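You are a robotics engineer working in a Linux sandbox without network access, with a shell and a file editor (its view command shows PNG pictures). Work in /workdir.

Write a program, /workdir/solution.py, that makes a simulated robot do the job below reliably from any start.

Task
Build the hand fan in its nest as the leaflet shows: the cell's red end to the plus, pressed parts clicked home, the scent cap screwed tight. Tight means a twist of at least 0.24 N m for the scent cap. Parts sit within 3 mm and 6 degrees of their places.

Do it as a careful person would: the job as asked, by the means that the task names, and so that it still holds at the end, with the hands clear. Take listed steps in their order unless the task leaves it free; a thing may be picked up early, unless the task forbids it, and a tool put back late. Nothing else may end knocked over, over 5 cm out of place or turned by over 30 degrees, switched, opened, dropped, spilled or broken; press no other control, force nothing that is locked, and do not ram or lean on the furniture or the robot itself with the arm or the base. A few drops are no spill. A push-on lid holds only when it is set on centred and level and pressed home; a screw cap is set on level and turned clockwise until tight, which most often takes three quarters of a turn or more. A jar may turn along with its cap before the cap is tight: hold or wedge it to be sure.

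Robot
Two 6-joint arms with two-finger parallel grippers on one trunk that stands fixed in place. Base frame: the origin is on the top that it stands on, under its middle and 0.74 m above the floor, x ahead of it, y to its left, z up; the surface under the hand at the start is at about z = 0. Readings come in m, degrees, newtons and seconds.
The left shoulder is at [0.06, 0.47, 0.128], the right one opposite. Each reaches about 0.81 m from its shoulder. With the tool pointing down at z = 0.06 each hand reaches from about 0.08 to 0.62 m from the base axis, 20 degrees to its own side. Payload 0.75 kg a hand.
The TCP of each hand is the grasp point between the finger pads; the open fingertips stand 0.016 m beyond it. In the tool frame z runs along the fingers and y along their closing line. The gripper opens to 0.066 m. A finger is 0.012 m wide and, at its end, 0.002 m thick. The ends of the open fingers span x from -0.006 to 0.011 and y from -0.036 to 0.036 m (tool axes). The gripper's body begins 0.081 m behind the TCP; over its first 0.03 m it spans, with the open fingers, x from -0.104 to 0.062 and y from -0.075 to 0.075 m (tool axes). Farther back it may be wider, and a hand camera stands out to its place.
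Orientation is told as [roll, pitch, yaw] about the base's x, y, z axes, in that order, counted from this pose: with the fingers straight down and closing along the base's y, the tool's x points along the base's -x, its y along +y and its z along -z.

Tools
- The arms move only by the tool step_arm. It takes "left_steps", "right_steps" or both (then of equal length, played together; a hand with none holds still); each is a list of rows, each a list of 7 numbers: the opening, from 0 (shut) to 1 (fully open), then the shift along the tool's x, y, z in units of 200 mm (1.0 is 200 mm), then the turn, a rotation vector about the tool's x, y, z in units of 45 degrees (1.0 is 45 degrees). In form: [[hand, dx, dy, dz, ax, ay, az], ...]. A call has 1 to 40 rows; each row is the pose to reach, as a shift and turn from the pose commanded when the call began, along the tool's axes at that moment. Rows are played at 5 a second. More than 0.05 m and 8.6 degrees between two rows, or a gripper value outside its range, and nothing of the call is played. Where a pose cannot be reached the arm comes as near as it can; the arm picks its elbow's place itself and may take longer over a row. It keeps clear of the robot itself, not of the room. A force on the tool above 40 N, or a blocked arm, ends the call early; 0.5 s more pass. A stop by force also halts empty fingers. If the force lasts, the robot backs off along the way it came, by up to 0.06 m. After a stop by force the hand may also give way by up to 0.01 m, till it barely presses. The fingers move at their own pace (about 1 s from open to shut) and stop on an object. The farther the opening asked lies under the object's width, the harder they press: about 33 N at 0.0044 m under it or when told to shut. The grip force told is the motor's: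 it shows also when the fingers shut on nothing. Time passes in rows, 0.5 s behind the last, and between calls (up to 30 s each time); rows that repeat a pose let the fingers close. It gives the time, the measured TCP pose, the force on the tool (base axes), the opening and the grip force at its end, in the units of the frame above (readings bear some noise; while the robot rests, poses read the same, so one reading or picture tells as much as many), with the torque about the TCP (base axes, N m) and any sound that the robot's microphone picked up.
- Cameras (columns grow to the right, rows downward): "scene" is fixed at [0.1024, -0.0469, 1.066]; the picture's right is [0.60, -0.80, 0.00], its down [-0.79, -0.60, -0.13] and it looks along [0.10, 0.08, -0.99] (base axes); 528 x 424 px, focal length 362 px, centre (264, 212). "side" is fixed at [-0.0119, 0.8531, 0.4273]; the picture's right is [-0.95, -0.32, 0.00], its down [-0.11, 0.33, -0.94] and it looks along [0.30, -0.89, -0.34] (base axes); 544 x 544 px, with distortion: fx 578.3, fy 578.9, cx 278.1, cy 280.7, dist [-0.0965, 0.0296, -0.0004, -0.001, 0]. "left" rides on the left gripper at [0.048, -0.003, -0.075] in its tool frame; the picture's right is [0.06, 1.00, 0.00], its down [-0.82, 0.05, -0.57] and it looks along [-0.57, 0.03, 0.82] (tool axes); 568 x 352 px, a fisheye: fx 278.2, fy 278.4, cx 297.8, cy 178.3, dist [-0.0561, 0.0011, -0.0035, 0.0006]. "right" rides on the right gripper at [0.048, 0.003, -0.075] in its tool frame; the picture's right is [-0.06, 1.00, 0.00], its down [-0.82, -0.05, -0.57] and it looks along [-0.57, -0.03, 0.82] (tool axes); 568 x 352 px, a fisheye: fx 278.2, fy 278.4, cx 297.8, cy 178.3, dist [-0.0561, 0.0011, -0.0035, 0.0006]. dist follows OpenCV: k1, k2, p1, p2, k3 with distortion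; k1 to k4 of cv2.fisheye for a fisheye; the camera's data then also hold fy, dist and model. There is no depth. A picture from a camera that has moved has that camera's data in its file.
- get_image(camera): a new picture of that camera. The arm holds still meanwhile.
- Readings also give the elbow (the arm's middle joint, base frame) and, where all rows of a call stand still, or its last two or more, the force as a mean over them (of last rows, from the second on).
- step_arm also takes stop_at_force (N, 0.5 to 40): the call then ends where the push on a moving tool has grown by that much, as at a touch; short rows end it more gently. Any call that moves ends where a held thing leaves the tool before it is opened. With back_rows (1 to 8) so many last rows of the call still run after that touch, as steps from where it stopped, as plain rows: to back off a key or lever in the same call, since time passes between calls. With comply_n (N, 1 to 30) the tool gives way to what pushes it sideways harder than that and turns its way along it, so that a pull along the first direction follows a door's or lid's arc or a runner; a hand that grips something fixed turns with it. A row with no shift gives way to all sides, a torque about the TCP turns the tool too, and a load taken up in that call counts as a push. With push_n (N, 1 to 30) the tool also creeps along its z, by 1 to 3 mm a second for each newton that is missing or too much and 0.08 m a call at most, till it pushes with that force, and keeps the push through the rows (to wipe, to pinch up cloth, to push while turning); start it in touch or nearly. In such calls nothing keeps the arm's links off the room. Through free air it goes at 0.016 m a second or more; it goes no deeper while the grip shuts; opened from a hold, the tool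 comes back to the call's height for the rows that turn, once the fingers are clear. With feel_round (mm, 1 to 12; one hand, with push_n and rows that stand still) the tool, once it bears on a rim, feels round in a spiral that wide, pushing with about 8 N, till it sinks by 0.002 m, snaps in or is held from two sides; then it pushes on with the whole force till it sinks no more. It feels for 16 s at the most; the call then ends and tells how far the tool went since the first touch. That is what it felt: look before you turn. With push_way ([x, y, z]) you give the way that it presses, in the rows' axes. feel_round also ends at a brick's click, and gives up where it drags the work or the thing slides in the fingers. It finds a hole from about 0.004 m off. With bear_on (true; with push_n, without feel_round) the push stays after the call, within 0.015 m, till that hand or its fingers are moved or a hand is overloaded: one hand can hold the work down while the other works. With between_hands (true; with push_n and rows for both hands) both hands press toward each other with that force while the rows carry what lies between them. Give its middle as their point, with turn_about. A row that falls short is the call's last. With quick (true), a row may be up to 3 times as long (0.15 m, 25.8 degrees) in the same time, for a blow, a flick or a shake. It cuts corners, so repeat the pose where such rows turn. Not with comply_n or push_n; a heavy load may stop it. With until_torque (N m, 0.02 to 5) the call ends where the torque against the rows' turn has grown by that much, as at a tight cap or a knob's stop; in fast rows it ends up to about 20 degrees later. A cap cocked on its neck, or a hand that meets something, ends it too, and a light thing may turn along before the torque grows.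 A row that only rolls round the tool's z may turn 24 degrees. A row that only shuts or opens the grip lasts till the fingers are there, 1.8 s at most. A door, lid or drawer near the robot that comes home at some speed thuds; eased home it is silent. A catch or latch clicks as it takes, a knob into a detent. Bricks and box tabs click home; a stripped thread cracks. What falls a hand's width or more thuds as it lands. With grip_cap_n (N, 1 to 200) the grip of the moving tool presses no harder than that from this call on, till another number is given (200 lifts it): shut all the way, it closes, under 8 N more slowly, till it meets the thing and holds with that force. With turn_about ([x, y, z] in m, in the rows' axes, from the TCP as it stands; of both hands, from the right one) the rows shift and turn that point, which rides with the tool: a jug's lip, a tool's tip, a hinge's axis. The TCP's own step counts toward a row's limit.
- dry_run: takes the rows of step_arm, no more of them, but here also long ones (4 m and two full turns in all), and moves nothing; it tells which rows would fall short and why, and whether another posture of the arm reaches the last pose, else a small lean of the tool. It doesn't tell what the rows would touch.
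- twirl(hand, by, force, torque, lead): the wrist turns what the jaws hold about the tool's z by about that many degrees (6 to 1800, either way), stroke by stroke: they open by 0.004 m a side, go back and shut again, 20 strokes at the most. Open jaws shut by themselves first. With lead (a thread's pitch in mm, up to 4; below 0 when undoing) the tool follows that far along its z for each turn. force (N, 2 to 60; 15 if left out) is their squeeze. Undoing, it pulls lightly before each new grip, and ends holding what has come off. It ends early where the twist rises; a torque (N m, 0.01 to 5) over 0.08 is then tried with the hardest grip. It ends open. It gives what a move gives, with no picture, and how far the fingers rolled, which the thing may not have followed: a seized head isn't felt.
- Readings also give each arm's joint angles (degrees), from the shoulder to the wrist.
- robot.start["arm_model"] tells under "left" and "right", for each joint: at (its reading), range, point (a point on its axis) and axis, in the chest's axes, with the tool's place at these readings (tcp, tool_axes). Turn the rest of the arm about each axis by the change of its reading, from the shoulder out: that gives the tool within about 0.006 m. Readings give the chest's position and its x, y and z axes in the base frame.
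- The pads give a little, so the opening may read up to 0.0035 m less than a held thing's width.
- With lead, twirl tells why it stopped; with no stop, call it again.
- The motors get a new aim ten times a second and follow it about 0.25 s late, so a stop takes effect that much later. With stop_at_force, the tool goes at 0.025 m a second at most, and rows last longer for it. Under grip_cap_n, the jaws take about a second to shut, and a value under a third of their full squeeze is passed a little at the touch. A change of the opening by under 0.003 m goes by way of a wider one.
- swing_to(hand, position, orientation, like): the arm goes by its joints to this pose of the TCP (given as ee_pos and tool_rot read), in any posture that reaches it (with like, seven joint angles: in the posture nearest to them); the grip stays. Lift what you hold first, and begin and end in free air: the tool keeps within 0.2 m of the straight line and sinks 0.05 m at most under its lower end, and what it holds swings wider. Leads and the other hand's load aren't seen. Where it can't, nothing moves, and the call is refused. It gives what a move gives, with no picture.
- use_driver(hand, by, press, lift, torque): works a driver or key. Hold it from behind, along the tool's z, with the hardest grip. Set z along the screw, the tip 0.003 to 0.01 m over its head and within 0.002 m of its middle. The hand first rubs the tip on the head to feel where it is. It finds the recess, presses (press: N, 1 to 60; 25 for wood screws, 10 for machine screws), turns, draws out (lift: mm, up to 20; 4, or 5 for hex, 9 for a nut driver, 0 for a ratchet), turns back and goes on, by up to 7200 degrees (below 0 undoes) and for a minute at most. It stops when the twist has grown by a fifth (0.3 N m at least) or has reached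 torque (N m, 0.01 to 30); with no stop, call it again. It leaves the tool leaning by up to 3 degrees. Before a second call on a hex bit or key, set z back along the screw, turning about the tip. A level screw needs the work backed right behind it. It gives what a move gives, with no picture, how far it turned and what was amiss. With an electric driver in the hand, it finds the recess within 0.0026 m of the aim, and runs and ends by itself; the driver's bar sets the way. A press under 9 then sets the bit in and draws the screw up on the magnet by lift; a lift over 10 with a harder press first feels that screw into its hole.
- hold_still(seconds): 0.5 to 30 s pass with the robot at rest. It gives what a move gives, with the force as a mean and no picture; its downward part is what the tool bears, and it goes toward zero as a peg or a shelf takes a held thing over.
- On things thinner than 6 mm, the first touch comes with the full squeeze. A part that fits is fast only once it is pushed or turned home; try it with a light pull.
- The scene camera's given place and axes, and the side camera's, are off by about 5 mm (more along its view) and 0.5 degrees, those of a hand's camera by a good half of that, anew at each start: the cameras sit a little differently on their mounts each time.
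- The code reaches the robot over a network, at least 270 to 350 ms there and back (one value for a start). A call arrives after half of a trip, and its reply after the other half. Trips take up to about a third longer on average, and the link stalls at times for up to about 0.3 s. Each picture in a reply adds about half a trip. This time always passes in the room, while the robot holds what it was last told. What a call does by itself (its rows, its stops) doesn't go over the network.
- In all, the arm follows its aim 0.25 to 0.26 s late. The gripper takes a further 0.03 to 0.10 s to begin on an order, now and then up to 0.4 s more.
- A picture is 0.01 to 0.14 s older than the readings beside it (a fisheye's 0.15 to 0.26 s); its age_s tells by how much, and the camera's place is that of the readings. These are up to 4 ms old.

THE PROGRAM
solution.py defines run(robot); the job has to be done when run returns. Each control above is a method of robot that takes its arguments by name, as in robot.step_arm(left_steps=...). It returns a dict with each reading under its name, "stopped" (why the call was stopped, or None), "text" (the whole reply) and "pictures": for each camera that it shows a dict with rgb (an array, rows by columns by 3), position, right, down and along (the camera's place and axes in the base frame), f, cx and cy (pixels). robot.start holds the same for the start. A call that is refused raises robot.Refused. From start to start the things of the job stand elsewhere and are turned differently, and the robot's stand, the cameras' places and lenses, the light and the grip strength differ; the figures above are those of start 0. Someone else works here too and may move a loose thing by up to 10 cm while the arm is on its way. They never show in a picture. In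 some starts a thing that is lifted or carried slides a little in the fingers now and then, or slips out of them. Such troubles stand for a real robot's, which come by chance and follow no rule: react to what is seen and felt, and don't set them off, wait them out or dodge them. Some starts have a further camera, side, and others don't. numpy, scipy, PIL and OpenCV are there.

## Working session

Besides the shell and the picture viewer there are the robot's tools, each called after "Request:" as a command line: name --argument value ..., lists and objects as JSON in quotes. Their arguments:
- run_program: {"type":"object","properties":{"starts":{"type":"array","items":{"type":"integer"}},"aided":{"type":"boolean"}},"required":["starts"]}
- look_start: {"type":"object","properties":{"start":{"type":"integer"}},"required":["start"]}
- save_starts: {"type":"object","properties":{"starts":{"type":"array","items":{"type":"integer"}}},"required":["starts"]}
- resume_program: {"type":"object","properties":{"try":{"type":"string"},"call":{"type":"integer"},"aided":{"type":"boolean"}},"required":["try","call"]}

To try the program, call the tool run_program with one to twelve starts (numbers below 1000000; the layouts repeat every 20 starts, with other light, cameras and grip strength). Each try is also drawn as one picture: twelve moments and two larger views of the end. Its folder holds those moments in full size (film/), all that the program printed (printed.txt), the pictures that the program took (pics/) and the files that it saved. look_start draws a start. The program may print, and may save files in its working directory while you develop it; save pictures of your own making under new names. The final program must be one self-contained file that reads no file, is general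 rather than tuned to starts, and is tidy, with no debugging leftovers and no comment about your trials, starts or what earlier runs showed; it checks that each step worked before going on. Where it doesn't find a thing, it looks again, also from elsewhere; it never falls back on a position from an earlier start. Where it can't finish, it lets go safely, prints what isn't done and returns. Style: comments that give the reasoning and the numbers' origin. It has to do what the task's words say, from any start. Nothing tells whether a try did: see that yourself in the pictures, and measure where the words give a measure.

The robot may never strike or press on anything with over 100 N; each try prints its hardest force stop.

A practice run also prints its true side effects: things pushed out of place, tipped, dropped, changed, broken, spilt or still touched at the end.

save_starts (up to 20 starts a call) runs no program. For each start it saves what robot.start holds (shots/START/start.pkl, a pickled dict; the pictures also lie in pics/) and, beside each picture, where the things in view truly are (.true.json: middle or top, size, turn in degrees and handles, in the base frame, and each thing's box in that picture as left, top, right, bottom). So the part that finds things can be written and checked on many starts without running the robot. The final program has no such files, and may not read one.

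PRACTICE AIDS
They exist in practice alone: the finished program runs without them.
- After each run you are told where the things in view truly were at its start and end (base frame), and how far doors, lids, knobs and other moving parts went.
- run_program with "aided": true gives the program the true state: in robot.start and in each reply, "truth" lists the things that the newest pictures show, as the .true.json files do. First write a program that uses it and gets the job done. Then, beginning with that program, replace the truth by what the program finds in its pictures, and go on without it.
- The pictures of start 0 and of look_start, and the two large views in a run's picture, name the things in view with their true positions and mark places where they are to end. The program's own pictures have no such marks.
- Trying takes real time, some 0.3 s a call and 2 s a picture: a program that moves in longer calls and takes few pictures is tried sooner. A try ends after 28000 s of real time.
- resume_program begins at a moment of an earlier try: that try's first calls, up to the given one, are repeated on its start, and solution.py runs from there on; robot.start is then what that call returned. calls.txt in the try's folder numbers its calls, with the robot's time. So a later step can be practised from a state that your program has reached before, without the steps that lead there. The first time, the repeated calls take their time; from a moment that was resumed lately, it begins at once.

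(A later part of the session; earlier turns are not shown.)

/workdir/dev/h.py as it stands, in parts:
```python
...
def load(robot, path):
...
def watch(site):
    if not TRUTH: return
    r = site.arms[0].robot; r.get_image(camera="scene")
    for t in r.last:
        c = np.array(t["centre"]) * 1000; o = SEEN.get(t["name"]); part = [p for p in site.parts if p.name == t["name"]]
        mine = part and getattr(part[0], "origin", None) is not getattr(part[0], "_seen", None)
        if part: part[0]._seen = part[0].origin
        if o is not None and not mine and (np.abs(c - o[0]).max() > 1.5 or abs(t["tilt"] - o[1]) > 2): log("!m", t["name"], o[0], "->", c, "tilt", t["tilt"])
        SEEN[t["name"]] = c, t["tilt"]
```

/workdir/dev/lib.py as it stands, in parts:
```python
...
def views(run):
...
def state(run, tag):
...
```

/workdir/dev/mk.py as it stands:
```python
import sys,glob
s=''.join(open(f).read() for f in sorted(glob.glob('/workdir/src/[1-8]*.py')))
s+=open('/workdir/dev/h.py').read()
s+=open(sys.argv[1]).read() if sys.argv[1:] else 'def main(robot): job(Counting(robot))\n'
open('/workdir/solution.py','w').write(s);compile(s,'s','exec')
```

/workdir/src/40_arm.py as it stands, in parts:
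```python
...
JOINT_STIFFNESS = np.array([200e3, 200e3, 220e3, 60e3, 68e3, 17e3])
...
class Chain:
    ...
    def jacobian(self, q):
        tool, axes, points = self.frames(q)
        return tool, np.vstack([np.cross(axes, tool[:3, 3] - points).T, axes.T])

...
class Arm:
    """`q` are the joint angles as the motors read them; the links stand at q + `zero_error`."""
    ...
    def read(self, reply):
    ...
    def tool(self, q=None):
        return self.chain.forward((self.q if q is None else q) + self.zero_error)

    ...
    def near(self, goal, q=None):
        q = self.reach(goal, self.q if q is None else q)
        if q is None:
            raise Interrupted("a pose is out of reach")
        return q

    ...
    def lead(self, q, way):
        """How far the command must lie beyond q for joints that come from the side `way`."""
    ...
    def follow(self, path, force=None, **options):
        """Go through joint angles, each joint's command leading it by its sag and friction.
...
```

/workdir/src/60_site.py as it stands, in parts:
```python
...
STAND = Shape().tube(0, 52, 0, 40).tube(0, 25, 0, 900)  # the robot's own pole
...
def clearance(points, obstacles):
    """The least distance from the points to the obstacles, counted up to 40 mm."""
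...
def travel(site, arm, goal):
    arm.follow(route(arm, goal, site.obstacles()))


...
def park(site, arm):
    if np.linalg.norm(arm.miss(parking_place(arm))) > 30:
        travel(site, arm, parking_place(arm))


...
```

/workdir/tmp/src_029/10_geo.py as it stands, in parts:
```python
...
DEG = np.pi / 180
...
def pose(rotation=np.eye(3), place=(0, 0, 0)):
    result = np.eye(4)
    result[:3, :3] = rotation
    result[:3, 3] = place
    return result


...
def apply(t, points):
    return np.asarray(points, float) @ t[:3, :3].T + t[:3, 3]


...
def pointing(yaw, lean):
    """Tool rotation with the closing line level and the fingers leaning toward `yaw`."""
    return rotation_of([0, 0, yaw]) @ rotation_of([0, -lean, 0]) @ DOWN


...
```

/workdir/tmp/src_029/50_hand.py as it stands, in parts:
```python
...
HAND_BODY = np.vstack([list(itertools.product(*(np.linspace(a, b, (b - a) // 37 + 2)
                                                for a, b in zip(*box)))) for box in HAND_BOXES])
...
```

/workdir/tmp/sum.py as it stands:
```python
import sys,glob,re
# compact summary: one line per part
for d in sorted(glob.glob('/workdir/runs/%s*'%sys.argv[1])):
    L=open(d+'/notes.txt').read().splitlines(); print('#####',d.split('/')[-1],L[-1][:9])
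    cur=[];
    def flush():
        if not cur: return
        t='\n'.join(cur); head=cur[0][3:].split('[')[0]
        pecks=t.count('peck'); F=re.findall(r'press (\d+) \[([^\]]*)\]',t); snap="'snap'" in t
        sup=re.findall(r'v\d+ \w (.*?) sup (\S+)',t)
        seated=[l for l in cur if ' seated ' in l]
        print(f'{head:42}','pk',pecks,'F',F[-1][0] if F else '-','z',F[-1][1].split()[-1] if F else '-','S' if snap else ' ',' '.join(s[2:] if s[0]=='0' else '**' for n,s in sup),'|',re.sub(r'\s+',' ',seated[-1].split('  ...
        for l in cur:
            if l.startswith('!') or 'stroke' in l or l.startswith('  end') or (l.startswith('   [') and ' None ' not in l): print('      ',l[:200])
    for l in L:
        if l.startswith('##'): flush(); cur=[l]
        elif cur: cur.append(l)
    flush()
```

```bash
cd /workdir && python3 tmp/sum.py 034 | cut -c1-190
```

```text
##### 034_start41 cpu 137.6
front shell left False lean 0              pk 0 F - z -   94 94 91 | 
       !m long cell [ 295. -595.   13.] -> [ 255. -595.   13.] tilt 0
       !m long cell [ 255. -595.   13.] -> [ 295. -595.   13.] tilt 0
front shell left True lean 0               pk 1 F 4 z 0.71   88 84 77 82 77 ** 89 86 | 572 [ 0.71 0.56 0.18 -0.32 0.56 0.25] shell [348 40 27] y-90 t0
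       !m long cell [ 295. -595.   13.] -> [ 255. -595.   13.] tilt 0
motor left True lean 0                     pk 1 F 2 z 0.25 S 74 70 61 66 56 58 | 
five-blade impeller left True lean 10      pk 1 F 2 z 0.39 S 94 89 85 83 76 50 | 
power key left True lean 10                pk 1 F 4 z 0.47   90 97 89 79 57 65 63 ** | 53 [ 1.56 0. -1.49 -0.32 -1.61 -0.03] er key [345 41 28] y109 t0
       !m motor [399.  41.  30.] -> [401.  41.  30.] tilt 0
       !m five-blade impeller [399.  41.  42.] -> [401.  41.  42.] tilt 0
speed board left False lean 20             pk 0 F - z -   68 65 68 | 
       !m long cell [ 255. -595.   13.] -> [ 295. -595.   13.] tilt 0
speed board left True lean 0               pk 1 F 4 z 0.45   70 70 61 61 50 71 78 70 | 250 [ 0.05 0.96 0.65 0.55 -0.99 -0.28] board [345 41 49] y-91 t0
       !m long cell [ 295. -595.   13.] -> [ 255. -595.   13.] tilt 0
short cell left True lean 0                pk 1 F 6 z -0.79 S 82 81 75 73 67 56 | 
       !m power key [345.  40.  28.] -> [343.  40.  28.] tilt 0
       !m speed board [345.  41.  49.] -> [343.  41.  49.] tilt 0
       !m motor [401.  40.  30.] -> [399.  40.  30.] tilt 0
       !m five-blade impeller [401.  41.  42.] -> [399.  41.  42.] tilt 0
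       !m long cell [ 255. -595.   13.] -> [ 295. -595.   13.] tilt 0
handle cover right False lean 0            pk 0 F - z -   97 98 95 | 
handle cover left True lean 0              pk 1 F 2 z 0.77 S 98 97 97 97 95 78 | 
       !m long cell [ 295. -595.   13.] -> [ 255. -595.   13.] tilt 0
       !m long cell [ 255. -595.   13.] -> [ 295. -595.   13.] tilt 0
speed wheel right False lean 0             pk 0 F - z -   95 91 90 | 
speed wheel left True lean 0               pk 0 F - z -   87 89 | 
       !! speed wheel the hand does not get to it [' wheel [141  -6   6] y-142 t0'] [' wheel [141  -6   6] y-142 t0'] None
       !m long cell [ 295. -595.   13.] -> [ 255. -595.   13.] tilt 0
       !m long cell [ 255. -595.   13.] -> [ 295. -595.   13.] tilt 0
speed wheel left True lean 0               pk 1 F 2 z 0.36 S 90 82 95 95 89 58 | 
       !m long cell [ 295. -595.   13.] -> [ 255. -595.   13.] tilt 0
back grille right False lean 0             pk 0 F - z -   89 88 90 | 
back grille left True lean 10              pk 1 F 2 z 0.26 S 91 92 89 82 82 51 | 
scent pad right False lean 10              pk 0 F - z -   96 97 79 | 
scent pad left True lean 10                pk 1 F 4 z 0.75   92 87 95 67 69 64 70 96 | 54 [ 1.48 -1.07 -1.14 -0.79 -1.69 -0.01] nt pad [401 40 68] y96 t0
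scent cap right False lean 0               pk 0 F - z -   88 77 94 | 
scent cap left True lean 10                pk 1 F 4 z 3.32   76 79 94 75 82 61 | 
tighten left                               pk 0 F - z -   66 71 | 
         stroke 0.42 [0.05 0.02 0.04 0.01 0.03 0.05 0.04 0.06] [] ['grille [400  40  53] y151 t0', 'nt cap [400  40  70] y15 t0']
         stroke 0.42 [0.05 0.02 0.04 0.01 0.03 0.05 0.04 0.06] [] ['grille [401  40  53] y143 t0', 'nt cap [401  40  70] y7 t0']
         end ['grille [401  40  53] y144 t0', 'nt cap [401  40  70] y8 t0']
##### 034_start50 cpu 127.6
front shell left False lean 0              pk 0 F - z -   92 95 92 | 
       !m long cell [ 295. -595.   13.] -> [ 255. -595.   13.] tilt 0
       !m long cell [ 255. -595.   13.] -> [ 295. -595.   13.] tilt 0
front shell left True lean 0               pk 1 F 4 z 0.55   93 89 85 84 83 97 86 87 | 564 [ 0.45 -0.74 0.39 -0.08 0.29 -0.48] shell [348 40 27] y-90 t0
       !m long cell [ 295. -595.   13.] -> [ 255. -595.   13.] tilt 0
       !m long cell [ 255. -595.   13.] -> [ 295. -595.   13.] tilt 0
motor left True lean 10                    pk 1 F 2 z 0.17 S 88 86 80 86 80 73 | 
       !m long cell [ 295. -595.   13.] -> [ 255. -595.   13.] tilt 0
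five-blade impeller left True lean 10      pk 2 F 2 z 0.97 S 96 89 93 91 88 63 | 
power key left True lean 10                pk 1 F 4 z -0.04   93 79 58 72 59 75 76 ** | 53 [-0.82 0.19 -2.81 -0.37 -0.27 -0.03] er key [343 41 28] y36 t0
       !m motor [400.  39.  30.] -> [399.  41.  30.] tilt 0
speed board left True lean 0               pk 1 F 4 z -0.11   72 74 56 71 57 74 76 76 | 217 [ 0.43 0.29 1. -0.02 0.26 0.03] board [344 40 49] y-90 t0
       !m long cell [ 255. -595.   13.] -> [ 295. -595.   13.] tilt 0
short cell right True lean 10              pk 1 F 2 z -0.69 S 79 84 73 88 83 56 | 
handle cover right True lean 10            pk 2 F 22 z -1.94   92 96 69 76 70 72 84 74 74 86 | 
       !! handle cover it has slid in the fingers [' cover [314 -64  62] y-91 t3'] [' cover [314 -64  62] y-91 t3'] None
       !m long cell [ 295. -595.   13.] -> [ 255. -595.   13.] tilt 0
       !m long cell [ 255. -595.   13.] -> [ 295. -595.   13.] tilt 0
handle cover right False lean 0            pk 0 F - z -   83 89 74 | 
handle cover left True lean 0              pk 1 F 16 z -0.43 S 97 98 97 97 96 82 | 
       !m long cell [ 295. -595.   13.] -> [ 255. -595.   13.] tilt 0
       !m long cell [ 255. -595.   13.] -> [ 295. -595.   13.] tilt 0
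speed wheel right False lean 0             pk 0 F - z -   94 90 81 | 
speed wheel left True lean 0               pk 1 F 2 z -0.61 S 94 83 92 86 78 56 | 
       !m long cell [ 295. -595.   13.] -> [ 255. -595.   13.] tilt 0
back grille right False lean 0             pk 0 F - z -   87 84 79 | 
back grille left True lean 10              pk 1 F 2 z 0.33 S 91 94 91 85 83 67 | 
scent pad right False lean 10              pk 0 F - z -   86 92 89 | 
scent pad left True lean 10                pk 1 F 4 z 0.98   95 84 86 69 79 70 69 93 | 54 [ 0.11 -1.49 -1.12 -2. -1. -0.04] nt pad [400 41 68] y42 t0
scent cap right False lean 0               pk 0 F - z -   97 90 94 | 
scent cap left True lean 10                pk 0 F - z -   85 | 
       !! scent cap the hand does not get to it ['nt cap [141   1   7] y-75 t0'] ['nt cap [141   1   7] y-75 t0'] None
       !m long cell [ 255. -595.   13.] -> [ 295. -595.   13.] tilt 0
scent cap left True lean 10                pk 1 F 4 z 1.81   78 78 ** 96 98 66 | 
tighten left                               pk 0 F - z -   65 58 | 
         stroke 0.32 [0.   0.08 0.01 0.02 0.03 0.06 0.01 0.06] [] ['grille [400  40  53] y-40 t0', 'nt cap [400  39  70] y-62 t0']
         stroke 0.37 [0.   0.08 0.01 0.02 0.03 0.06 0.01 0.06] [] ['grille [400  40  53] y-59 t0', 'nt cap [400  40  70] y-87 t0']
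         end ['grille [400  40  53] y-58 t0', 'nt cap [400  40  70] y-86 t0']
##### 034_start52 cpu 132.1
front shell left False lean 0              pk 0 F - z -   93 94 93 | 
front shell right True lean 0              pk 1 F 4 z -0.44   94 89 84 86 84 93 91 90 | 575 [ 0.65 -0.3 0.35 -0.14 0.67 -0.11] shell [298 -60 27] y-90 t0
motor left False lean 0                    pk 0 F - z -   84 83 67 | 
motor right True lean 0                    pk 1 F 2 z -0.31 S 80 81 74 79 71 74 | 
five-blade impeller left False lean 0      pk 0 F - z -   93 87 93 | 
five-blade impeller right True lean 0      pk 1 F 2 z 1.66 S 95 94 96 91 90 65 | 
power key right True lean 10               pk 1 F 4 z -0.25   ** 98 98 91 89 76 70 92 | 53 [ 1.91 -0.17 -2.74 0.82 -1.12 0.04] er key [293 -61 28] y-125 t0
speed board left False lean 0              pk 0 F - z -   75 76 69 | 
speed board right True lean 0              pk 1 F 4 z -0.08   74 74 58 60 59 74 81 74 | 260 [-0.25 -0.94 1.14 -0.37 -0.06 -0.2 ] board [293 -61 49] y-90 t0
short cell right False lean 0              pk 0 F - z -   89 91 | 
       !! short cell the hand does not get to it ['t cell [ 280 -129    9] y-81 t0'] ['t cell [ 280 -129    9] y-81 t0'] None
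short cell right False lean 0              pk 0 F - z -   93 94 89 | 
short cell right True lean 0               pk 1 F 4 z -1.15 S 88 90 94 93 79 65 | 
handle cover right True lean 0             pk 1 F 4 z 0.37 S 95 93 95 94 84 76 | 
speed wheel right True lean 0              pk 1 F 2 z -1.07 S 96 90 95 84 89 61 | 
back grille right False lean 0             pk 0 F - z -   92 89 86 | 
back grille right True lean 0              pk 1 F 2 z 0.99 S 91 91 88 83 77 66 | 
scent pad right True lean 0                pk 1 F 4 z 0.76   96 97 88 72 75 71 72 96 | 54 [ 0.79 0.72 -2.83 0.24 -0.2 0. ] nt pad [349 -61 68] y-157 t0
scent cap right True lean 0                pk 1 F 4 z 2.85   94 99 96 98 88 66 | 
tighten right                              pk 0 F - z -   65 65 | 
         stroke 0.29 [0.04 0.02 0.06 0.05 0.04 0.01 0.04 0.04] [] ['grille [349 -60  53] y-89 t0', 'nt cap [349 -60  70] y165 t0']
         stroke 0.27 [0.04 0.02 0.06 0.05 0.04 0.01 0.04 0.04] [] ['grille [349 -60  53] y-98 t0', 'nt cap [349 -60  70] y155 t0']
         stroke 0.30 [0.04 0.02 0.06 0.05 0.04 0.01 0.04 0.04] [] ['grille [349 -60  53] y-105 t0', 'nt cap [349 -60  70] y148 t0']
         end ['grille [349 -60  53] y-105 t0', 'nt cap [349 -60  70] y149 t0']
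##### 034_start54 cpu 162.0
front shell left False lean 0              pk 0 F - z -   91 91 88 | 
front shell left True lean 0               pk 1 F 4 z 1.06   90 83 76 79 82 93 91 86 | 581 [ 0.31 -0.02 0.35 -0.35 0.53 0.22] shell [348 40 27] y-90 t0
motor left True lean 0                     pk 0 F - z -   80 75 70 | 
          [174] step_arm stopped in row 8 (left hand): the held thing left the tool; the commanded pose is now the measured one ['stopped in row 8 (left hand): the held thing left the tool; 
       !! motor stopped in row 8 (left hand): the held thing left the tool; the commanded pose is now the measured one ['motor [306 110  14] y89 t0'] ['motor [306 110  14] y89 t0'] None
       !m long cell [ 255. -595.   13.] -> [ 295. -595.   13.] tilt 0
motor left True lean 0                     pk 0 F - z -   13 | 
       !! motor it is no longer where it was ['motor [211 139  14] y98 t0'] ['motor [211 139  14] y98 t0'] None
       !m motor [306. 110.  14.] -> [211. 139.  14.] tilt 0
       !m long cell [ 295. -595.   13.] -> [ 255. -595.   13.] tilt 0
       !m long cell [ 255. -595.   13.] -> [ 295. -595.   13.] tilt 0
motor left True lean 0                     pk 1 F 2 z -0.5 S 84 82 65 73 67 70 | 
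       !m long cell [ 295. -595.   13.] -> [ 255. -595.   13.] tilt 0
five-blade impeller left True lean 10      pk 1 F 2 z 1.14 S 93 85 86 79 74 50 | 
power key left True lean 0                 pk 1 F 4 z 0.68   93 91 94 78 58 71 69 92 | 53 [ 1.75 0.12 -3.19 -0.27 0.07 -0.02] er key [345 40 28] y124 t0
speed board left True lean 10              pk 0 F - z -   75 75 66 49 40 | 
       !! speed board it has turned in the fingers [' board [344  40  62] y-90 t1'] [' board [344  40  62] y-90 t1'] None
       !m long cell [ 255. -595.   13.] -> [ 295. -595.   13.] tilt 0
speed board left True lean 10              pk 1 F 4 z 1.1   74 76 59 50 51 69 70 68 | 234 [-0.16 -0.32 1.19 -0.3 -0.35 -0.31] board [345 39 49] y-90 t0
       !m long cell [ 295. -595.   13.] -> [ 255. -595.   13.] tilt 0
short cell right True lean 10              pk 1 F 6 z -1.65 S 87 97 84 84 82 76 | 
handle cover right False lean 10           pk 0 F - z -   ** ** 89 | 
handle cover left True lean 0              pk 1 F 2 z 0.57 S 97 97 97 98 94 83 | 
speed wheel right False lean 0             pk 0 F - z -   95 88 95 | 
speed wheel left True lean 0               pk 1 F 2 z -0.33 S 89 92 92 95 92 60 | 
back grille right False lean 0             pk 0 F - z -   94 91 88 | 
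back grille left True lean 10              pk 1 F 2 z 0.53 S 92 94 91 89 84 57 | 
       !m power key [345.  41.  28.] -> [343.  41.  28.] tilt 0
       !m speed board [345.  40.  49.] -> [343.  40.  49.] tilt 0
       !m speed wheel [345.  40.  61.] -> [343.  40.  61.] tilt 0
scent pad right False lean 0               pk 0 F - z -   99 95 85 | 
scent pad left True lean 10                pk 1 F 4 z 0.01   92 79 79 67 76 67 69 93 | 54 [ 0.47 -0.49 -1.23 -0.52 -0.6 0. ] nt pad [400 41 68] y-25 t0
scent cap right False lean 0               pk 0 F - z -   78 81 82 | 
scent cap left True lean 10                pk 1 F 4 z 2.77   82 72 98 92 ** 66 | 
tighten left                               pk 0 F - z -   62 66 | 
         stroke 0.30 [0.07 0.01 0.01 0.03 0.06 0.05 0.08 0.02] [] ['grille [400  39  53] y-137 t0', 'nt cap [400  39  70] y-165 t0']
         stroke 0.29 [0.07 0.01 0.01 0.03 0.06 0.05 0.08 0.02] [] ['grille [401  40  53] y-144 t0', 'nt cap [401  40  70] y-172 t0']
         end ['grille [401  40  53] y-144 t0', 'nt cap [401  40  70] y-171 t0']
##### 034_start55 cpu 125.6
front shell left False lean 0              pk 0 F - z -   94 95 93 | 
front shell right True lean 10             pk 1 F 4 z 0.85   93 89 87 87 88 90 88 89 | 549 [ 0.09 0.16 0.31 0.2 0.66 -0.15] shell [297 -60 27] y-90 t0
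motor right True lean 0                    pk 1 F 2 z -0.31 S 82 77 61 76 68 77 | 
five-blade impeller left False lean 0      pk 0 F - z -   92 91 89 | 
five-blade impeller right True lean 0      pk 1 F 2 z 0.75 S 99 96 89 85 89 64 | 
power key left False lean 0                pk 0 F - z -   93 91 89 | 
power key right True lean 10               pk 1 F 4 z -1.19   91 93 98 91 80 74 70 ** | 53 [ 0.97 -0.14 -2.23 -0.23 -0.17 -0.01] er key [294 -59 28] y169 t0
speed board left False lean 0              pk 0 F - z -   73 78 57 | 
speed board right True lean 0              pk 1 F 4 z 0.92   74 75 63 66 59 74 79 76 | 235 [ 0.34 -0.6 1.45 -0.38 0.13 0.16] board [294 -59 49] y-90 t0
short cell right True lean 0               pk 1 F 4 z -1.66 S 90 93 83 89 80 77 | 
handle cover right True lean 0             pk 1 F 6 z 0.41 S 98 ** ** 93 85 82 | 
speed wheel right True lean 0              pk 1 F 2 z -1.26 S 83 86 97 89 74 62 | 
back grille right False lean 0             pk 0 F - z -   95 92 82 | 
back grille right True lean 0              pk 1 F 4 z -0.08 S 97 94 88 87 80 84 79 64 | 
scent pad right True lean 0                pk 1 F 4 z 0.06   99 93 ** 78 69 70 75 98 | 54 [ 0.1 1.09 -1.94 -0.24 0.11 0.01] nt pad [349 -60 68] y177 t0
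scent cap right True lean 0                pk 1 F 4 z 2.94   95 87 90 86 92 73 | 
       !! scent cap the hand does not get to the cap ['grille [349 -61  53] y-129 t0', 'nt cap [349 -61  72] y167 t0'] ['grille [349 -61  53] y-129 t0', 'nt cap [349 -61  72] y167 t0'] None
tighten right                              pk 0 F - z -   58 58 | 
         stroke -0.07 [0.06 0.08 0.08 0.1  0.09 0.1  0.07 0.1 ] [] ['grille [349 -60  53] y-128 t0', 'nt cap [349 -60  72] y128 t0']
         stroke 0.03 [0.06 0.08 0.08 0.1  0.09 0.1  0.07 0.1 ] [] ['grille [349 -60  53] y-128 t0', 'nt cap [349 -60  72] y88 t0']
         stroke 0.04 [0.06 0.08 0.08 0.1  0.09 0.1  0.07 0.1 ] [] ['grille [349 -60  53] y-128 t0', 'nt cap [349 -60  72] y49 t0']
         stroke 0.05 [0.06 0.08 0.08 0.1  0.09 0.1  0.07 0.1 ] [] ['grille [349 -60  53] y-128 t0', 'nt cap [349 -60  72] y9 t0']
         stroke 0.04 [0.06 0.08 0.08 0.1  0.09 0.1  0.07 0.1 ] [] ['grille [349 -60  53] y-128 t0', 'nt cap [349 -60  71] y-31 t0']
         stroke 0.05 [0.06 0.08 0.08 0.1  0.09 0.1  0.07 0.1 ] [] ['grille [349 -60  53] y-128 t0', 'nt cap [349 -60  71] y-70 t0']
         stroke 0.03 [0.06 0.08 0.08 0.1  0.09 0.1  0.07 0.1 ] [] ['grille [349 -60  53] y-128 t0', 'nt cap [349 -60  71] y-109 t0']
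         stroke -0.03 [0.06 0.08 0.08 0.1  0.09 0.1  0.07 0.1 ] [] ['grille [349 -60  53] y-128 t0', 'nt cap [349 -60  71] y-148 t0']
         stroke -0.01 [0.06 0.08 0.08 0.1  0.09 0.1  0.07 0.1 ] [] ['grille [349 -60  53] y-128 t0', 'nt cap [349 -60  71] y172 t0']
         stroke 0.06 [0.06 0.08 0.08 0.1  0.09 0.1  0.07 0.1 ] [] ['grille [349 -60  53] y-128 t0', 'nt cap [349 -60  71] y133 t0']
         stroke 0.02 [0.06 0.08 0.08 0.1  0.09 0.1  0.07 0.1 ] [] ['grille [349 -60  53] y-128 t0', 'nt cap [349 -60  70] y93 t0']
         stroke 0.04 [0.06 0.08 0.08 0.1  0.09 0.1  0.07 0.1 ] [] ['grille [349 -60  53] y-128 t0', 'nt cap [349 -60  70] y53 t0']
         stroke 0.04 [0.06 0.08 0.08 0.1  0.09 0.1  0.07 0.1 ] [] ['grille [349 -60  53] y-128 t0', 'nt cap [349 -60  70] y15 t0']
         stroke 0.04 [0.06 0.08 0.08 0.1  0.09 0.1  0.07 0.1 ] [] ['grille [349 -60  53] y-128 t0', 'nt cap [349 -60  70] y-25 t0']
         stroke 0.04 [0.06 0.08 0.08 0.1  0.09 0.1  0.07 0.1 ] [] ['grille [349 -60  53] y-128 t0', 'nt cap [349 -60  70] y-64 t0']
         stroke 0.03 [0.06 0.08 0.08 0.1  0.09 0.1  0.07 0.1 ] [] ['grille [349 -60  53] y-128 t0', 'nt cap [349 -60  70] y-103 t0']
         stroke 0.23 [0.06 0.08 0.08 0.1  0.09 0.1  0.07 0.1 ] [] ['grille [349 -60  53] y-131 t0', 'nt cap [349 -60  70] y-124 t0']
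         stroke 0.28 [0.06 0.08 0.08 0.1  0.09 0.1  0.07 0.1 ] [] ['grille [349 -61  53] y-134 t0', 'nt cap [349 -61  70] y-128 t0']
         stroke 0.30 [0.06 0.08 0.08 0.1  0.09 0.1  0.07 0.1 ] [] ['grille [349 -61  53] y-137 t0', 'nt cap [349 -61  70] y-133 t0']
       !! tightening the hand does not get to the cap ['grille [350 -61  53] y-137 t0', 'nt cap [349 -61  70] y-132 t0'] ['grille [350 -61  53] y-137 t0', 'nt cap [349 -61  70] y-132 t0'] No
tighten right                              pk 0 F - z -   68 65 | 
         stroke 0.28 [0.1  0.05 0.12 0.12 0.08 0.09 0.11 0.1 ] [] ['grille [349 -61  53] y-142 t0', 'nt cap [349 -61  70] y-138 t0']
         stroke 0.28 [0.1  0.05 0.12 0.12 0.08 0.09 0.11 0.1 ] [] ['grille [349 -61  53] y-149 t0', 'nt cap [349 -61  70] y-146 t0']
         stroke 0.26 [0.1  0.05 0.12 0.12 0.08 0.09 0.11 0.1 ] [] ['grille [349 -61  53] y-154 t0', 'nt cap [349 -61  70] y-151 t0']
         stroke 0.27 [0.1  0.05 0.12 0.12 0.08 0.09 0.11 0.1 ] [] ['grille [350 -61  53] y-158 t0', 'nt cap [350 -61  70] y-155 t0']
         stroke 0.26 [0.1  0.05 0.12 0.12 0.08 0.09 0.11 0.1 ] [] ['grille [350 -61  53] y-162 t0', 'nt cap [350 -61  70] y-160 t0']
         stroke 0.27 [0.1  0.05 0.12 0.12 0.08 0.09 0.11 0.1 ] [] ['grille [350 -61  53] y-166 t0', 'nt cap [350 -61  70] y-164 t0']
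         stroke 0.26 [0.1  0.05 0.12 0.12 0.08 0.09 0.11 0.1 ] [] ['grille [349 -61  53] y-169 t0', 'nt cap [349 -61  70] y-166 t0']
         stroke 0.27 [0.1  0.05 0.12 0.12 0.08 0.09 0.11 0.1 ] [] ['grille [349 -61  53] y-172 t0', 'nt cap [349 -61  70] y-170 t0']
         stroke 0.27 [0.1  0.05 0.12 0.12 0.08 0.09 0.11 0.1 ] [] ['grille [349 -61  53] y-176 t0', 'nt cap [349 -61  70] y-173 t0']
         stroke 0.28 [0.1  0.05 0.12 0.12 0.08 0.09 0.11 0.1 ] [] ['grille [349 -61  53] y180 t0', 'nt cap [349 -61  70] y-178 t0']
         stroke 0.29 [0.1  0.05 0.12 0.12 0.08 0.09 0.11 0.1 ] [] ['grille [349 -61  53] y175 t0', 'nt cap [349 -61  70] y177 t0']
         stroke 0.30 [0.1  0.05 0.12 0.12 0.08 0.09 0.11 0.1 ] [] ['grille [349 -61  53] y171 t0', 'nt cap [349 -61  70] y173 t0']
         end ['grille [349 -60  53] y172 t0', 'nt cap [349 -60  70] y174 t0']
##### 034_start71 cpu 106.1
front shell right True lean 0              pk 1 F 4 z 5.47   93 87 77 82 82 87 89 88 | 567 [-0.02 0.07 0.38 -0.19 0.44 0.03] shell [247 -60 27] y-90 t0
motor left True lean 10                    pk 1 F 2 z -0.04 S 88 87 82 74 84 74 | 
five-blade impeller left True lean 10      pk 1 F 2 z 1.01 S 93 94 84 81 75 50 | 
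power key left True lean 10                pk 0 F - z -   88 86 31 | 
       !! power key it has turned in the fingers ['er key [299 216  21] y131 t1'] ['er key [299 216  21] y131 t1'] None
power key left True lean 10                pk 1 F 4 z 0.78   78 88 85 74 82 74 75 98 | 53 [-0.8 -0.44 -3.81 0.22 0.02 -0.03] er key [244 -60 28] y-9 t0
speed board right True lean 10             pk 1 F 4 z -0.28   79 74 57 57 55 68 79 82 | 247 [-0.29 -0.03 0.04 -0.1 -0.02 -0.11] board [243 -60 49] y-90 t0
short cell right True lean 0               pk 1 F 6 z -0.66 S 87 88 77 87 77 76 | 
handle cover right True lean 0             pk 1 F 4 z 0.61 S 95 99 97 98 96 82 | 
speed wheel right True lean 10             pk 1 F 2 z 0.04 S 85 78 86 71 71 82 | 
back grille right False lean 0             pk 0 F - z -   95 89 84 | 
back grille right True lean 0              pk 1 F 2 z 0.71 S 95 89 84 84 77 72 | 
scent pad right True lean 0                pk 1 F 4 z 0.3   99 ** 83 71 86 71 72 ** | 54 [ 0.31 0.34 -1.9 0.2 -0.34 -0. ] nt pad [299 -60 68] y-28 t0
scent cap right True lean 0                pk 1 F 4 z 1.71   92 77 98 88 94 71 | 
tighten left                               pk 0 F - z -   65 65 | 
         stroke 0.37 [0.05 0.02 0.08 0.06 0.06 0.01 0.05 0.07] [] ['grille [300 -60  53] y-91 t0', 'nt cap [300 -60  70] y90 t0']
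         stroke 0.39 [0.05 0.02 0.08 0.06 0.06 0.01 0.05 0.07] [] ['grille [300 -60  53] y-103 t0', 'nt cap [300 -60  70] y78 t0']
         end ['grille [300 -61  53] y-102 t0', 'nt cap [300 -61  70] y80 t0']
```

```bash
cd /workdir && sed -i 's/if o is not None and not mine and (np.abs(c - o\[0\]).max() > 1.5/if o is not None and not mine and "long" not in t["name"] and (np.abs(c - o[0]).max() > 1.5 + 1.5 * bool(part)/' dev/h.py && sed -i "s/if l.startswith('!') or 'stroke'/if (l.startswith('!') and 'long cell' not in l) or 'stroke'/" tmp/sum.py; for s in 41 50 52 55; do grep -B8 "does not get to" runs/034_start$s/notes.txt | cut -c1-150 | tail -9; done; grep -A48 -m1 "## handle cover" runs/034_start50/notes.txt | cut -c1-150
```

```text
      ~ 494 None [ 0.49 -3.47  3.28] [ 1.75 -6.86 -2.8 ] [-0.11  0.   -0.    0.16 -1.07  0.16]
      ~ 495 None [ 0.09 -3.37  3.39] [ 1.48 -6.7  -3.1 ] [-0.11  0.   -0.    0.16 -1.07  0.16]
      ~ 496 None [ 0.91 -4.06  3.32] [-0.1 -3.9  2.3] [-0.11  0.   -0.    0.16 -1.07  0.16]
      ~ 497 None [ 0.32 -2.97  3.19] [-1.6  1.   1.1] [-0.11  0.   -0.    0.16 -1.07  0.16]
      ~ 498 None [ 0.22 -2.06  1.9 ] [-1.4  5.7  0.5] [-0.11  0.   -0.02  0.16 -1.07  0.16]
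      ~ 499 None [ 0.49 -3.02  1.99] [ 0.4 -6.  -3.7] [-0.11  0.   -0.02  0.16 -1.07  0.16]
      ~ 500 None [ 0.39 -3.15  2.98] [ 1.5 -7.5 -3.6] [-0.11  0.   -0.01  0.16 -1.07  0.16]
      ~ 501 None [ 0.49 -3.16  3.18] [ 0.97 -7.22 -2.45] [-0.11  0.   -0.01  0.16 -1.07  0.16]
!! speed wheel the hand does not get to it [' wheel [141  -6   6] y-142 t0'] [' wheel [141  -6   6] y-142 t0'] None
      ~ 832 None [ 2.27 -4.91  4.18] [ 1.8  -6.54 -2.41] [-0.25 -0.05  0.19  0.16 -1.32  0.22]
      ~ 833 None [ 2.17 -4.8   4.29] [ 1.42 -6.16 -2.36] [-0.25 -0.05  0.19  0.16 -1.32  0.22]
      ~ 834 None [ 2.17 -4.61  4.18] [ 1.76 -5.89 -2.36] [-0.25 -0.05  0.19  0.16 -1.32  0.22]
      ~ 835 None [ 2.18 -4.5   4.38] [ 1.84 -5.84 -2.44] [-0.25 -0.05  0.19  0.16 -1.32  0.22]
      ~ 836 None [ 1.97 -4.17  3.77] [-0.1  0.8  1.8] [-0.25 -0.05  0.19  0.16 -1.32  0.22]
      ~ 837 None [ 2.07 -4.28  3.57] [ 0.1 -0.2  2.2] [-0.25 -0.05  0.19  0.16 -1.32  0.22]
      ~ 838 None [ 1.97 -4.28  3.16] [-0.31  3.    2.02] [-0.25 -0.05  0.19  0.16 -1.32  0.22]
      ~ 839 None [ 3.04 -3.66  2.78] [ 1.6 -3.3 -3.2] [-0.25 -0.05  0.19  0.16 -1.32  0.22]
!! scent cap the hand does not get to it ['nt cap [141   1   7] y-75 t0'] ['nt cap [141   1   7] y-75 t0'] None
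      ~ 439 None [0.54 1.74 2.7 ] [0.5 2.8 9.5] [-0.07  0.09 -0.23  0.14  0.04  0.14]
      ~ 440 None [0.55 1.72 2.69] [ 0.41  2.66 10.09] [-0.07  0.09 -0.23  0.14  0.04  0.14]
      ~ 441 None [0.55 1.72 2.69] [-0.12  2.5  10.15] [-0.07  0.09 -0.23  0.14  0.04  0.14]
      ~ 442 None [0.56 1.73 2.68] [0.   2.43 9.81] [-0.07  0.09 -0.23  0.14  0.04  0.14]
      ~ 443 None [0.57 1.74 2.68] [-0.09  2.27  9.59] [-0.07  0.09 -0.23  0.14  0.04  0.14]
      ~ 444 None [0.57 1.74 2.68] [-0.23  2.02  9.69] [-0.07  0.09 -0.23  0.14  0.04  0.14]
      ~ 445 None [0.57 1.75 2.7 ] [0.03 2.11 9.48] [-0.07  0.09 -0.23  0.14  0.04  0.14]
      ~ 446 None [0.57 1.75 2.7 ] [-0.29  2.17  9.43] [-0.07  0.09 -0.23  0.14  0.04  0.14]
!! short cell the hand does not get to it ['t cell [ 280 -129    9] y-81 t0'] ['t cell [ 280 -129    9] y-81 t0'] None
      ~ 1134 None [1.63 0.2  1.42] [ 7.69  8.55 -0.96] [-0.01 -0.05  0.21  0.21 -0.91  0.1 ]
      ~ 1135 None [1.52 0.1  1.61] [ 7.12  8.1  -1.02] [-0.01 -0.05  0.21  0.21 -0.91  0.1 ]
      ~ 1136 None [1.41 0.08 1.73] [ 7.06  7.84 -1.22] [-0.01 -0.05  0.21  0.21 -0.91  0.1 ]
      ~ 1137 None [1.4  0.08 1.81] [ 6.73  7.17 -0.51] [-0.01 -0.05  0.21  0.21 -0.91  0.1 ]
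      ~ 1138 None [1.3  0.08 2.01] [ 6.65  7.14 -0.98] [-0.01 -0.05  0.21  0.21 -0.91  0.1 ]
      ~ 1139 None [1.2  0.09 2.11] [ 6.06  6.89 -1.36] [-0.01 -0.05  0.21  0.21 -0.91  0.1 ]
      ~ 1140 None [1.2  0.09 2.21] [ 5.88  6.72 -1.  ] [-0.01 -0.05  0.21  0.21 -0.91  0.1 ]
      ~ 1141 None [-0.21 -0.98 -1.11] [-6.3 -5.4 -0.3] [-0.01 -0.05  0.21  0.21 -0.94  0.1 ]
!! tightening the hand does not get to the cap ['grille [350 -61  53] y-137 t0', 'nt cap [349 -61  70] y-132 t0'] ['grille [350 -61  53] y-137 t0', 'n
## handle cover right True lean 10 [311.49  38.14  37.6 ]
  v67 r handle cover sup 0.92 n 142 [4.76 0.03 1.81 0.01 0.04 0.07]  cover [415 -50  10] y-95 t0
  v68 r handle cover sup 0.96 n 169 [-0.75 -0.31 -0.12  0.01 -0.49  0.02]  cover [415 -50  10] y-95 t0
  miss [ 0.21 -1.85 -1.37] width 40.9 22.3
  v69 r handle cover held sup 0.69 n 154 [-0.27  0.25 -1.41  0.93 -0.12  0.23]  cover [415 -49  22] y-95 t0
  v70 r handle cover held sup 0.76 n 151 [ 0.06 -0.06 -0.33 -0.01 -0.06 -0.05]  cover [312 -61  56] y-90 t1
  v71 r handle cover held sup 0.70 n 151 [-0.01  0.05  0.05  0.08 -0.01  0.04]  cover [312 -21  59] y-90 t1
  v72 r work sup 0.72 n 537 [-0.99  1.06  0.48  0.23  0.14 -0.  ]
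  peck (0, 0) [ 0.46 -0.09  7.66]
    F 0 [0.79 1.25 8.13] [ 2.8  6.3 -0.5] []
    F 2 [0.24 0.11 7.96] [-2.4 -7.5 -2.3] []
    F 4 [0.34 0.29 4.37] [-1.8 -3.3  8.2] []
    F 4 [ 0.32 -0.1   2.68] [-2.2 -4.2  2.4] []
    press 2 [1.07 1.06 7.67] [-1.3 -5.3  0.2] []
    press 4 [0.85 2.97 7.63] [0.4 2.9 0. ] []
    press 6 [1.18 3.53 7.61] [-3.5 -6.5  1.2] []
    press 8 [1.65 3.41 7.12] [-2.6 -4.5  2.7] []
    press 10 [1.76 3.53 6.32] [1.8 5.3 8.8] []
    press 10 [1.87 3.74 6.31] [0.8 5.  8.2] []
    press 12 [1.89 3.87 6.32] [-2.3 -9.1  7.4] []
    press 14 [1.79 3.93 6.12] [ 2.5  6.2 13.9] []
    press 16 [1.79 4.03 6.12] [-0.3  3.5 15. ] []
    press 18 [1.71 4.32 6.  ] [ 2.5  7.  17.2] []
    press 20 [1.61 4.32 6.  ] [-0.4 -0.7 18.6] []
    press 22 [1.41 4.13 5.9 ] [-2.1 -6.  17.4] []
  v73 r handle cover held sup 0.84 n 150 [ 0.75  0.1   0.96  0.51 -1.69 -0.07]  cover [319 -59  57] y-90 t1
  v74 r handle cover held sup 0.74 n 154 [ 0.01  0.12  0.05  0.47 -0.08  0.08]  cover [314 -20  59] y-90 t1
  v75 r work sup 0.74 n 539 [-1.38  0.17  0.55  0.18  0.13  0.02]
  peck (0, 0) [ 0.17 -0.33  7.96]
    F 0 [ 0.86 -0.95  5.28] [2.2 3.5 2.2] []
    F 0 [ 0.84 -0.67  2.67] [4.4 9.  4.9] []
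    press 2 [ 0.83 -0.47  2.44] [2.6 5.5 8.6] []
    press 4 [ 0.79 -0.42  2.32] [ 3.   6.3 14.5] []
    press 6 [ 0.74 -0.31  2.21] [ 1.7  4.6 18.7] []
    press 8 [ 0.69 -0.16  2.28] [ 3.9  8.  14.9] []
    press 10 [ 0.69 -0.14  2.05] [ 0.7  3.3 16.1] []
    press 12 [ 0.65 -0.06  1.64] [ 3.4  5.7 19.4] []
    press 14 [0.52 0.13 1.41] [-0.7 -2.1 19.9] []
    press 16 [0.4  0.19 1.29] [ 3.4  8.8 23.8] []
    press 18 [0.06 0.58 0.58] [ 3.5  9.4 26.1] []
    press 18 [-0.05  0.57  0.38] [ 1.4  3.6 24.3] []
    press 20 [-0.1   0.5  -1.64] [ 1.3  2.2 24.4] []
    press 20 [-0.2   0.36 -1.63] [-0.2  1.3 27.6] []
    press 22 [-0.26  0.49 -1.94] [ 1.4  1.4 30. ] []
  v76 r handle cover held sup 0.86 n 157 [ 0.49 -0.22  3.87 -1.77 -1.41 -0.49]  cover [314 -63  63] y-91 t3
      ~ 442 0 [-0.81 -0.9   0.87] [ -6.8 -12.3  -2. ] [-0.   -0.03 -0.32  0.13  0.32  0.1 ]
!! handle cover it has slid in the fingers [' cover [314 -64  62] y-91 t3'] [' cover [314 -64  62] y-91 t3'] None
  down 0.1120087067483091
      mark handle cover [-0.36 -0.51]
```

```bash
cd /workdir && grep -h "plus" runs/034*/notes.txt | sort | uniq -c | sort -rn | head -30 | cut -c1-50 | paste - - ; grep -h "mark" runs/034*/notes.txt | sort | awk '{$1="";print}' | paste - - - - | head -40
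```

```text
      1   plus 1.8113617 0.6377938	      1   plus 1.8103274 0.67983824
      1   plus 1.7778522 0.64919984	      1   plus 1.7752583 0.6732905
      1   plus 1.6278651 0.6909921	      1   plus 1.6020596 0.6618801
      1   plus 1.5772476 0.7143406	      1   plus 1.5752918 0.5845593
      1   plus 1.5731027 0.54774886	      1   plus 1.5702791 0.65590537
      1   plus 1.5486073 0.58401954	      1   plus 1.5412537 0.5717973
      1   plus 1.5291365 -0.19796857	      1   plus 1.5229396 0.6539817
      1   plus 1.5094527 -0.21270165	      1   plus 1.4763596 0.6890351
      1   plus 1.4412496 0.6592636	      1   plus 1.2133558 -0.19846375
      1   plus 0.5872835 -0.19533797	      1   plus -0.20941404 -0.056808434
      1   plus -0.12907146 0.32691583	
 handle cover [ 0.25 -0.51]	 handle cover [ 0.47 -0.6 ]	 handle cover [ 1.09 -0.68]	 handle cover [ 1.21 -0.6 ]
 handle cover [ 1.38 -0.56]	 handle cover [ 1.38 -0.61]	 handle cover [ 1.44 -0.61]	 handle cover [ 1.44 -0.63]
 handle cover [ 1.56 -0.58]	 handle cover [ 1.57 -0.58]	 handle cover [ 1.68 -0.57]	 handle cover [ 1.69 -0.56]
 handle cover [-0.16 -0.59]	 handle cover [-0.36 -0.51]	 handle cover [-0.55 1.02]	 handle cover [-0.56 0.42]
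 handle cover [-0.57 1.49]	 handle cover [-0.57 1.62]	 handle cover [-0.58 1.27]	 handle cover [-0.59 0.66]
 handle cover [-0.61 0.27]	 handle cover [-0.61 0.84]	 handle cover [-0.63 -0.17]	 handle cover [-0.68 0.88]
 short cell [ 1.03 -0.06]	 short cell [ 1.28 -0.06]	 short cell [ 1.49 -0.04]	 short cell [ 1.64 -0.03]
 short cell [ 1.65 -0. ]	 short cell [ 1.66 -0. ]	 short cell [ 1.71 -0.1 ]	 short cell [-0.04 1.36]
 short cell [0.09 1.37]	 short cell [0.16 1.26]	 short cell [1.12 0.12]	 short cell [1.31 0.05]
 short cell [1.31 0.14]	 short cell [1.36 0.16]	 short cell [1.43 0.1 ]	 short cell [1.44 0.1 ]
 short cell [1.53 0.15]	 short cell [1.57 0. ]	 short cell [1.59 0.05]	 short cell [1.61 0.03]
 short cell [1.64 0.01]	 short cell [1.65 0.08]	 speed board [ 0.08 -0.27 0.15 -0.08]	 speed board [ 0.15 -0.03 0.65 -0.02]
 speed board [ 0.16 -0.13 0.61 -0. ]	 speed board [ 0.44 -0.11 -0.06 -0.08]	 speed board [ 0.55 -0.3 -0.2 -0.14]	 speed board [ 0.61 -0.1 0.07 -0.09]
 speed board [ 0.63 -0.11 -0.07 -0.15]	 speed board [ 0.67 -0.03 0.03 -0.13]	 speed board [ 0.68 -0.14 -0.02 -0.26]	 speed board [ 0.69 -0.13 -0. -0.22]
 speed board [ 0.7 -0.02 0.04 -0.11]	 speed board [ 0.71 -0.04 -0.05 -0.13]	 speed board [ 0.72 -0.09 -0.08 -0.31]	 speed board [ 0.72 -0.1 -0.09 -0.1 ]
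 speed board [-0.02 -0.01 0.52 -0.2 ]	 speed board [-0.04 -0.05 0.49 -0.14]	 speed board [-0.04 -0.12 0.54 -0.12]	 speed board [-0.08 -0.23 0.62 -0.11]
 speed board [-0.17 -0.27 0.55 -0.08]	 speed board [-0.2 -0.35 -0.43 -0.24]	 speed board [-0.22 -0.22 -0.04 -0.28]	 speed board [-0.23 -0.3 -0.4 -0.16]
 speed board [-0.26 -0.21 -0.22 -0.22]	 speed board [-0.27 -0.21 -0.24 -0.25]	 speed board [-0.28 -0.3 -0.27 -0.29]	 speed board [-0.3 -0.26 -0.27 -0.27]
 speed board [-0.3 -0.32 -0.32 -0.17]	 speed board [-0.45 -0.3 -0.32 -0.34]		
```

```bash
cd /workdir && cat > tmp/v8.py <<'EOF'
exec(open('/workdir/dev/lib.py').read())
site=state('029_start60','done9'); arm=site.arms[1]
R=pickle.load(open(glob.glob('runs/031*/rec.pkl')[0],'rb'))
for r in R[4:45]:
    if r['force'] is not None: continue
    J=arm.chain.jacobian(r['q'])[1]; tau=J[:3].T@r['F']
    print(np.degrees(r['c']-r['q'])[:3],np.degrees(-tau/JOINT_STIFFNESS)[:3],np.degrees(r['c']-r['q']+tau/JOINT_STIFFNESS)[:3],r['F'])
print(np.degrees(arm.chain.limits).T)
for run,name in (('034_start41','speed wheel'),('034_start50','scent cap')):
    for v in views(run):
        if v.name==name: print(v.side,np.degrees(v.q),v.tool[:3,3],clearance(apply(v.tool,HAND_BODY),[(STAND,np.eye(4))]))
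EOF
python3 tmp/v8.py
```

```text
[ 0.38 -2.21 -0.13] [0.34 0.35 1.02] [ 0.04 -2.56 -1.15] [13.8 13.2  1.6]
[ 0.29 -2.13 -0.39] [ 0.27 -0.14  0.25] [ 0.02 -1.99 -0.64] [ 5.9  4.6 -1. ]
[ 0.23 -0.76 -0.81] [-0.3  -0.6  -0.97] [ 0.52 -0.16  0.16] [-11.  -10.4  -3.1]
[ 0.2  -2.53  0.32] [0.23 0.44 1.02] [-0.03 -2.97 -0.71] [12.8 13.1  2.1]
[ 0.2  -2.49  0.27] [0.23 0.31 0.94] [-0.03 -2.8  -0.66] [12.51 12.78  1.34]
[ 0.19 -2.47  0.27] [0.22 0.25 0.86] [-0.02 -2.73 -0.59] [11.68 11.93  1.06]
[ 0.18 -2.43  0.21] [0.24 0.23 0.8 ] [-0.06 -2.66 -0.59] [11.19 11.1   0.94]
[-0.11 -2.35  0.15] [0.22 0.06 0.7 ] [-0.33 -2.41 -0.55] [10.8 10.8  0. ]
[ 0.36 -2.13 -0.38] [0.43 0.4  1.08] [-0.08 -2.53 -1.46] [14.7 13.5  1.8]
[ 0.28 -0.25 -1.98] [-0.01 -0.44 -0.78] [ 0.29  0.19 -1.2 ] [-8.2 -9.6 -2.2]
[ 0.29 -0.32 -1.59] [ 0.22  0.   -0.18] [ 0.06 -0.32 -1.41] [-1.7 -4.   0.1]
[ 0.24 -0.4  -1.18] [-0.21 -0.5  -0.99] [ 0.45  0.09 -0.19] [-11.8 -12.1  -2.5]
[ 0.24 -0.55 -0.66] [0.09 0.6  0.54] [ 0.15 -1.15 -1.19] [3.7 3.6 3.3]
[ 0.22 -2.21 -0.73] [-0.02 -0.79 -0.55] [ 0.25 -1.42 -0.18] [-2.2 -2.4 -4.5]
[-0.13 -2.2  -0.18] [0.22 0.37 0.98] [-0.35 -2.56 -1.16] [12.6 13.   1.7]
[-0.08 -2.2  -0.35] [0.15 0.43 1.05] [-0.23 -2.63 -1.4 ] [12.9 14.   2. ]
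[ 0.35 -2.52  0.35] [0.34 0.34 1.01] [ 0.01 -2.86 -0.66] [13.8 13.3  1.5]
[ 0.29 -2.43  0.18] [ 0.12 -0.24  0.21] [ 0.16 -2.19 -0.03] [ 5.5  5.4 -1.6]
[ 0.29 -2.44  0.24] [ 0.19 -0.42  0.03] [ 0.1  -2.01  0.21] [ 4.5  3.6 -2.6]
[ 0.3  -2.38  0.22] [ 0.23 -0.07  0.31] [ 0.07 -2.31 -0.09] [ 6.1  5.2 -0.6]
[ 0.29 -2.35  0.23] [ 0.09 -0.12  0.25] [ 0.19 -2.23 -0.02] [ 5.02  5.14 -0.86]
[ 0.26 -2.37  0.25] [ 0.1  -0.12  0.23] [ 0.16 -2.24  0.02] [ 4.76  4.71 -0.88]
[ 0.25 -2.34  0.25] [ 0.14 -0.15  0.22] [ 0.12 -2.19  0.03] [ 4.96  4.67 -1.03]
[ 0.27 -2.27  0.25] [ 0.11 -0.26  0.08] [ 0.15 -2.01  0.17] [ 3.6   3.28 -1.63]
[ 0.42 -2.68  0.63] [0.44 0.42 0.97] [-0.02 -3.1  -0.35] [13.1 11.6  2. ]
[ 0.24 -2.55  0.39] [0.3  0.29 1.  ] [-0.05 -2.84 -0.61] [13.8 13.7  1.2]
[ 0.19 -2.53  0.38] [0.28 0.3  0.97] [-0.09 -2.83 -0.59] [13.2 13.2  1.3]
[-0.13 -2.4   0.07] [-0.04 -0.63 -0.42] [-0.09 -1.77  0.48] [-1.5 -1.4 -3.6]
[-0.12 -2.34 -0.37] [-0.29 -0.75 -0.45] [ 0.17 -1.6   0.08] [-2.1  0.1 -4.3]
[-0.12 -0.69  0.3 ] [0.04 0.55 0.39] [-0.16 -1.23 -0.08] [1.7 1.7 3.1]
[-0.13 -0.85 -0.14] [-0.24  0.13 -0.11] [ 0.12 -0.99 -0.03] [-3.7 -2.2  0.9]
[-0.14 -1.69 -1.38] [0.35 0.2  0.69] [-0.49 -1.89 -2.08] [10.1  8.9  0.9]
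[[-175. -104.    2. -175. -105. -175.]
 [ 175.   70.  178.  175.  126.  175.]]
right [ 38.65  -1.84 127.3   -0.13  55.1   -0.6 ] [ 291.91 -282.92   57.58] 40.0
right [ 38.66   1.3  129.61  -0.91  49.81  -0.68] [ 291.97 -285.51   31.76] 40.0
left [79.17 29.14 81.76  4.18 70.33 -5.41] [138.09   1.04  53.03] 36.41539490217944
left [78.94 31.6  81.65  4.   67.18 -5.5 ] [141.93  -6.36  32.92] 39.01758078581727
left [79.07 29.63 81.21  3.91 70.49 14.61] [140.07  -0.37  51.6 ] 40.0
left [78.54 31.34 81.97  4.17 66.75 14.28] [144.67  -6.03  33.6 ] 40.0
right [29.43 19.43 98.97  1.28 61.21  8.7 ] [ 425.56 -263.35   51.  ] 40.0
right [29.15 20.91 99.89  1.19 58.03  8.9 ] [ 429.67 -263.83   35.85] 40.0
left [78.84 22.52 93.63  1.   56.39  2.  ] [143.12   6.74  52.97] 40.0
left [ 77.85  22.68  92.6    5.28  57.34 -21.01] [139.45   3.35  56.94] 38.76236210821743
left [ 77.67  25.04  93.45   5.89  53.77 -22.11] [140.61  -0.57  34.93] 40.0
```

```bash
cd /workdir && grep checkpoint runs/034_start50/notes.txt | head -2; cat > dev/exp_small.py <<'EOF'
REC=[]
def main(robot):
    site,_=load(robot,'/workdir/runs/034_start50/state_done0.pkl'); rng=np.random.default_rng(1)
    park(site,site.arms[0]); arm=site.arms[1]; Arm.learn=lambda *a:None
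    arm.learnt[:]=0
    for n,(x,y,lean) in enumerate(((330,60,10),(300,-60,0),(300,-200,0),(230,-330,0))):
        g=pose(pointing(60*DEG,lean*DEG),(x,y,105)); travel(site,arm,g)
        for k in range(70):
            d=rng.normal(size=3)*[[0,0,3],[1,1,1],[3,3,3],[.3,.3,2]][k%4]
            cur=arm.tool(); goal=g.copy(); goal[:3,3]=cur[:3,3]+d+0.1*(g[:3,3]-cur[:3,3])
            q0,c0=arm.q.copy(),arm.command.copy(); q=arm.near(goal); arm.follow([q])
            REC.append(dict(n=n,q0=q0,c0=c0,goal=q,c=arm.command.copy(),q=arm.q.copy(),sag=arm.lead(q,0),F=arm.force.copy(),T=arm.torque.copy()))
    pickle.dump(REC,open('rec.pkl','wb'))
EOF
python3 dev/mk.py dev/exp_small.py
```

```text
== checkpoint done0 call 158
== checkpoint done1 call 197
```

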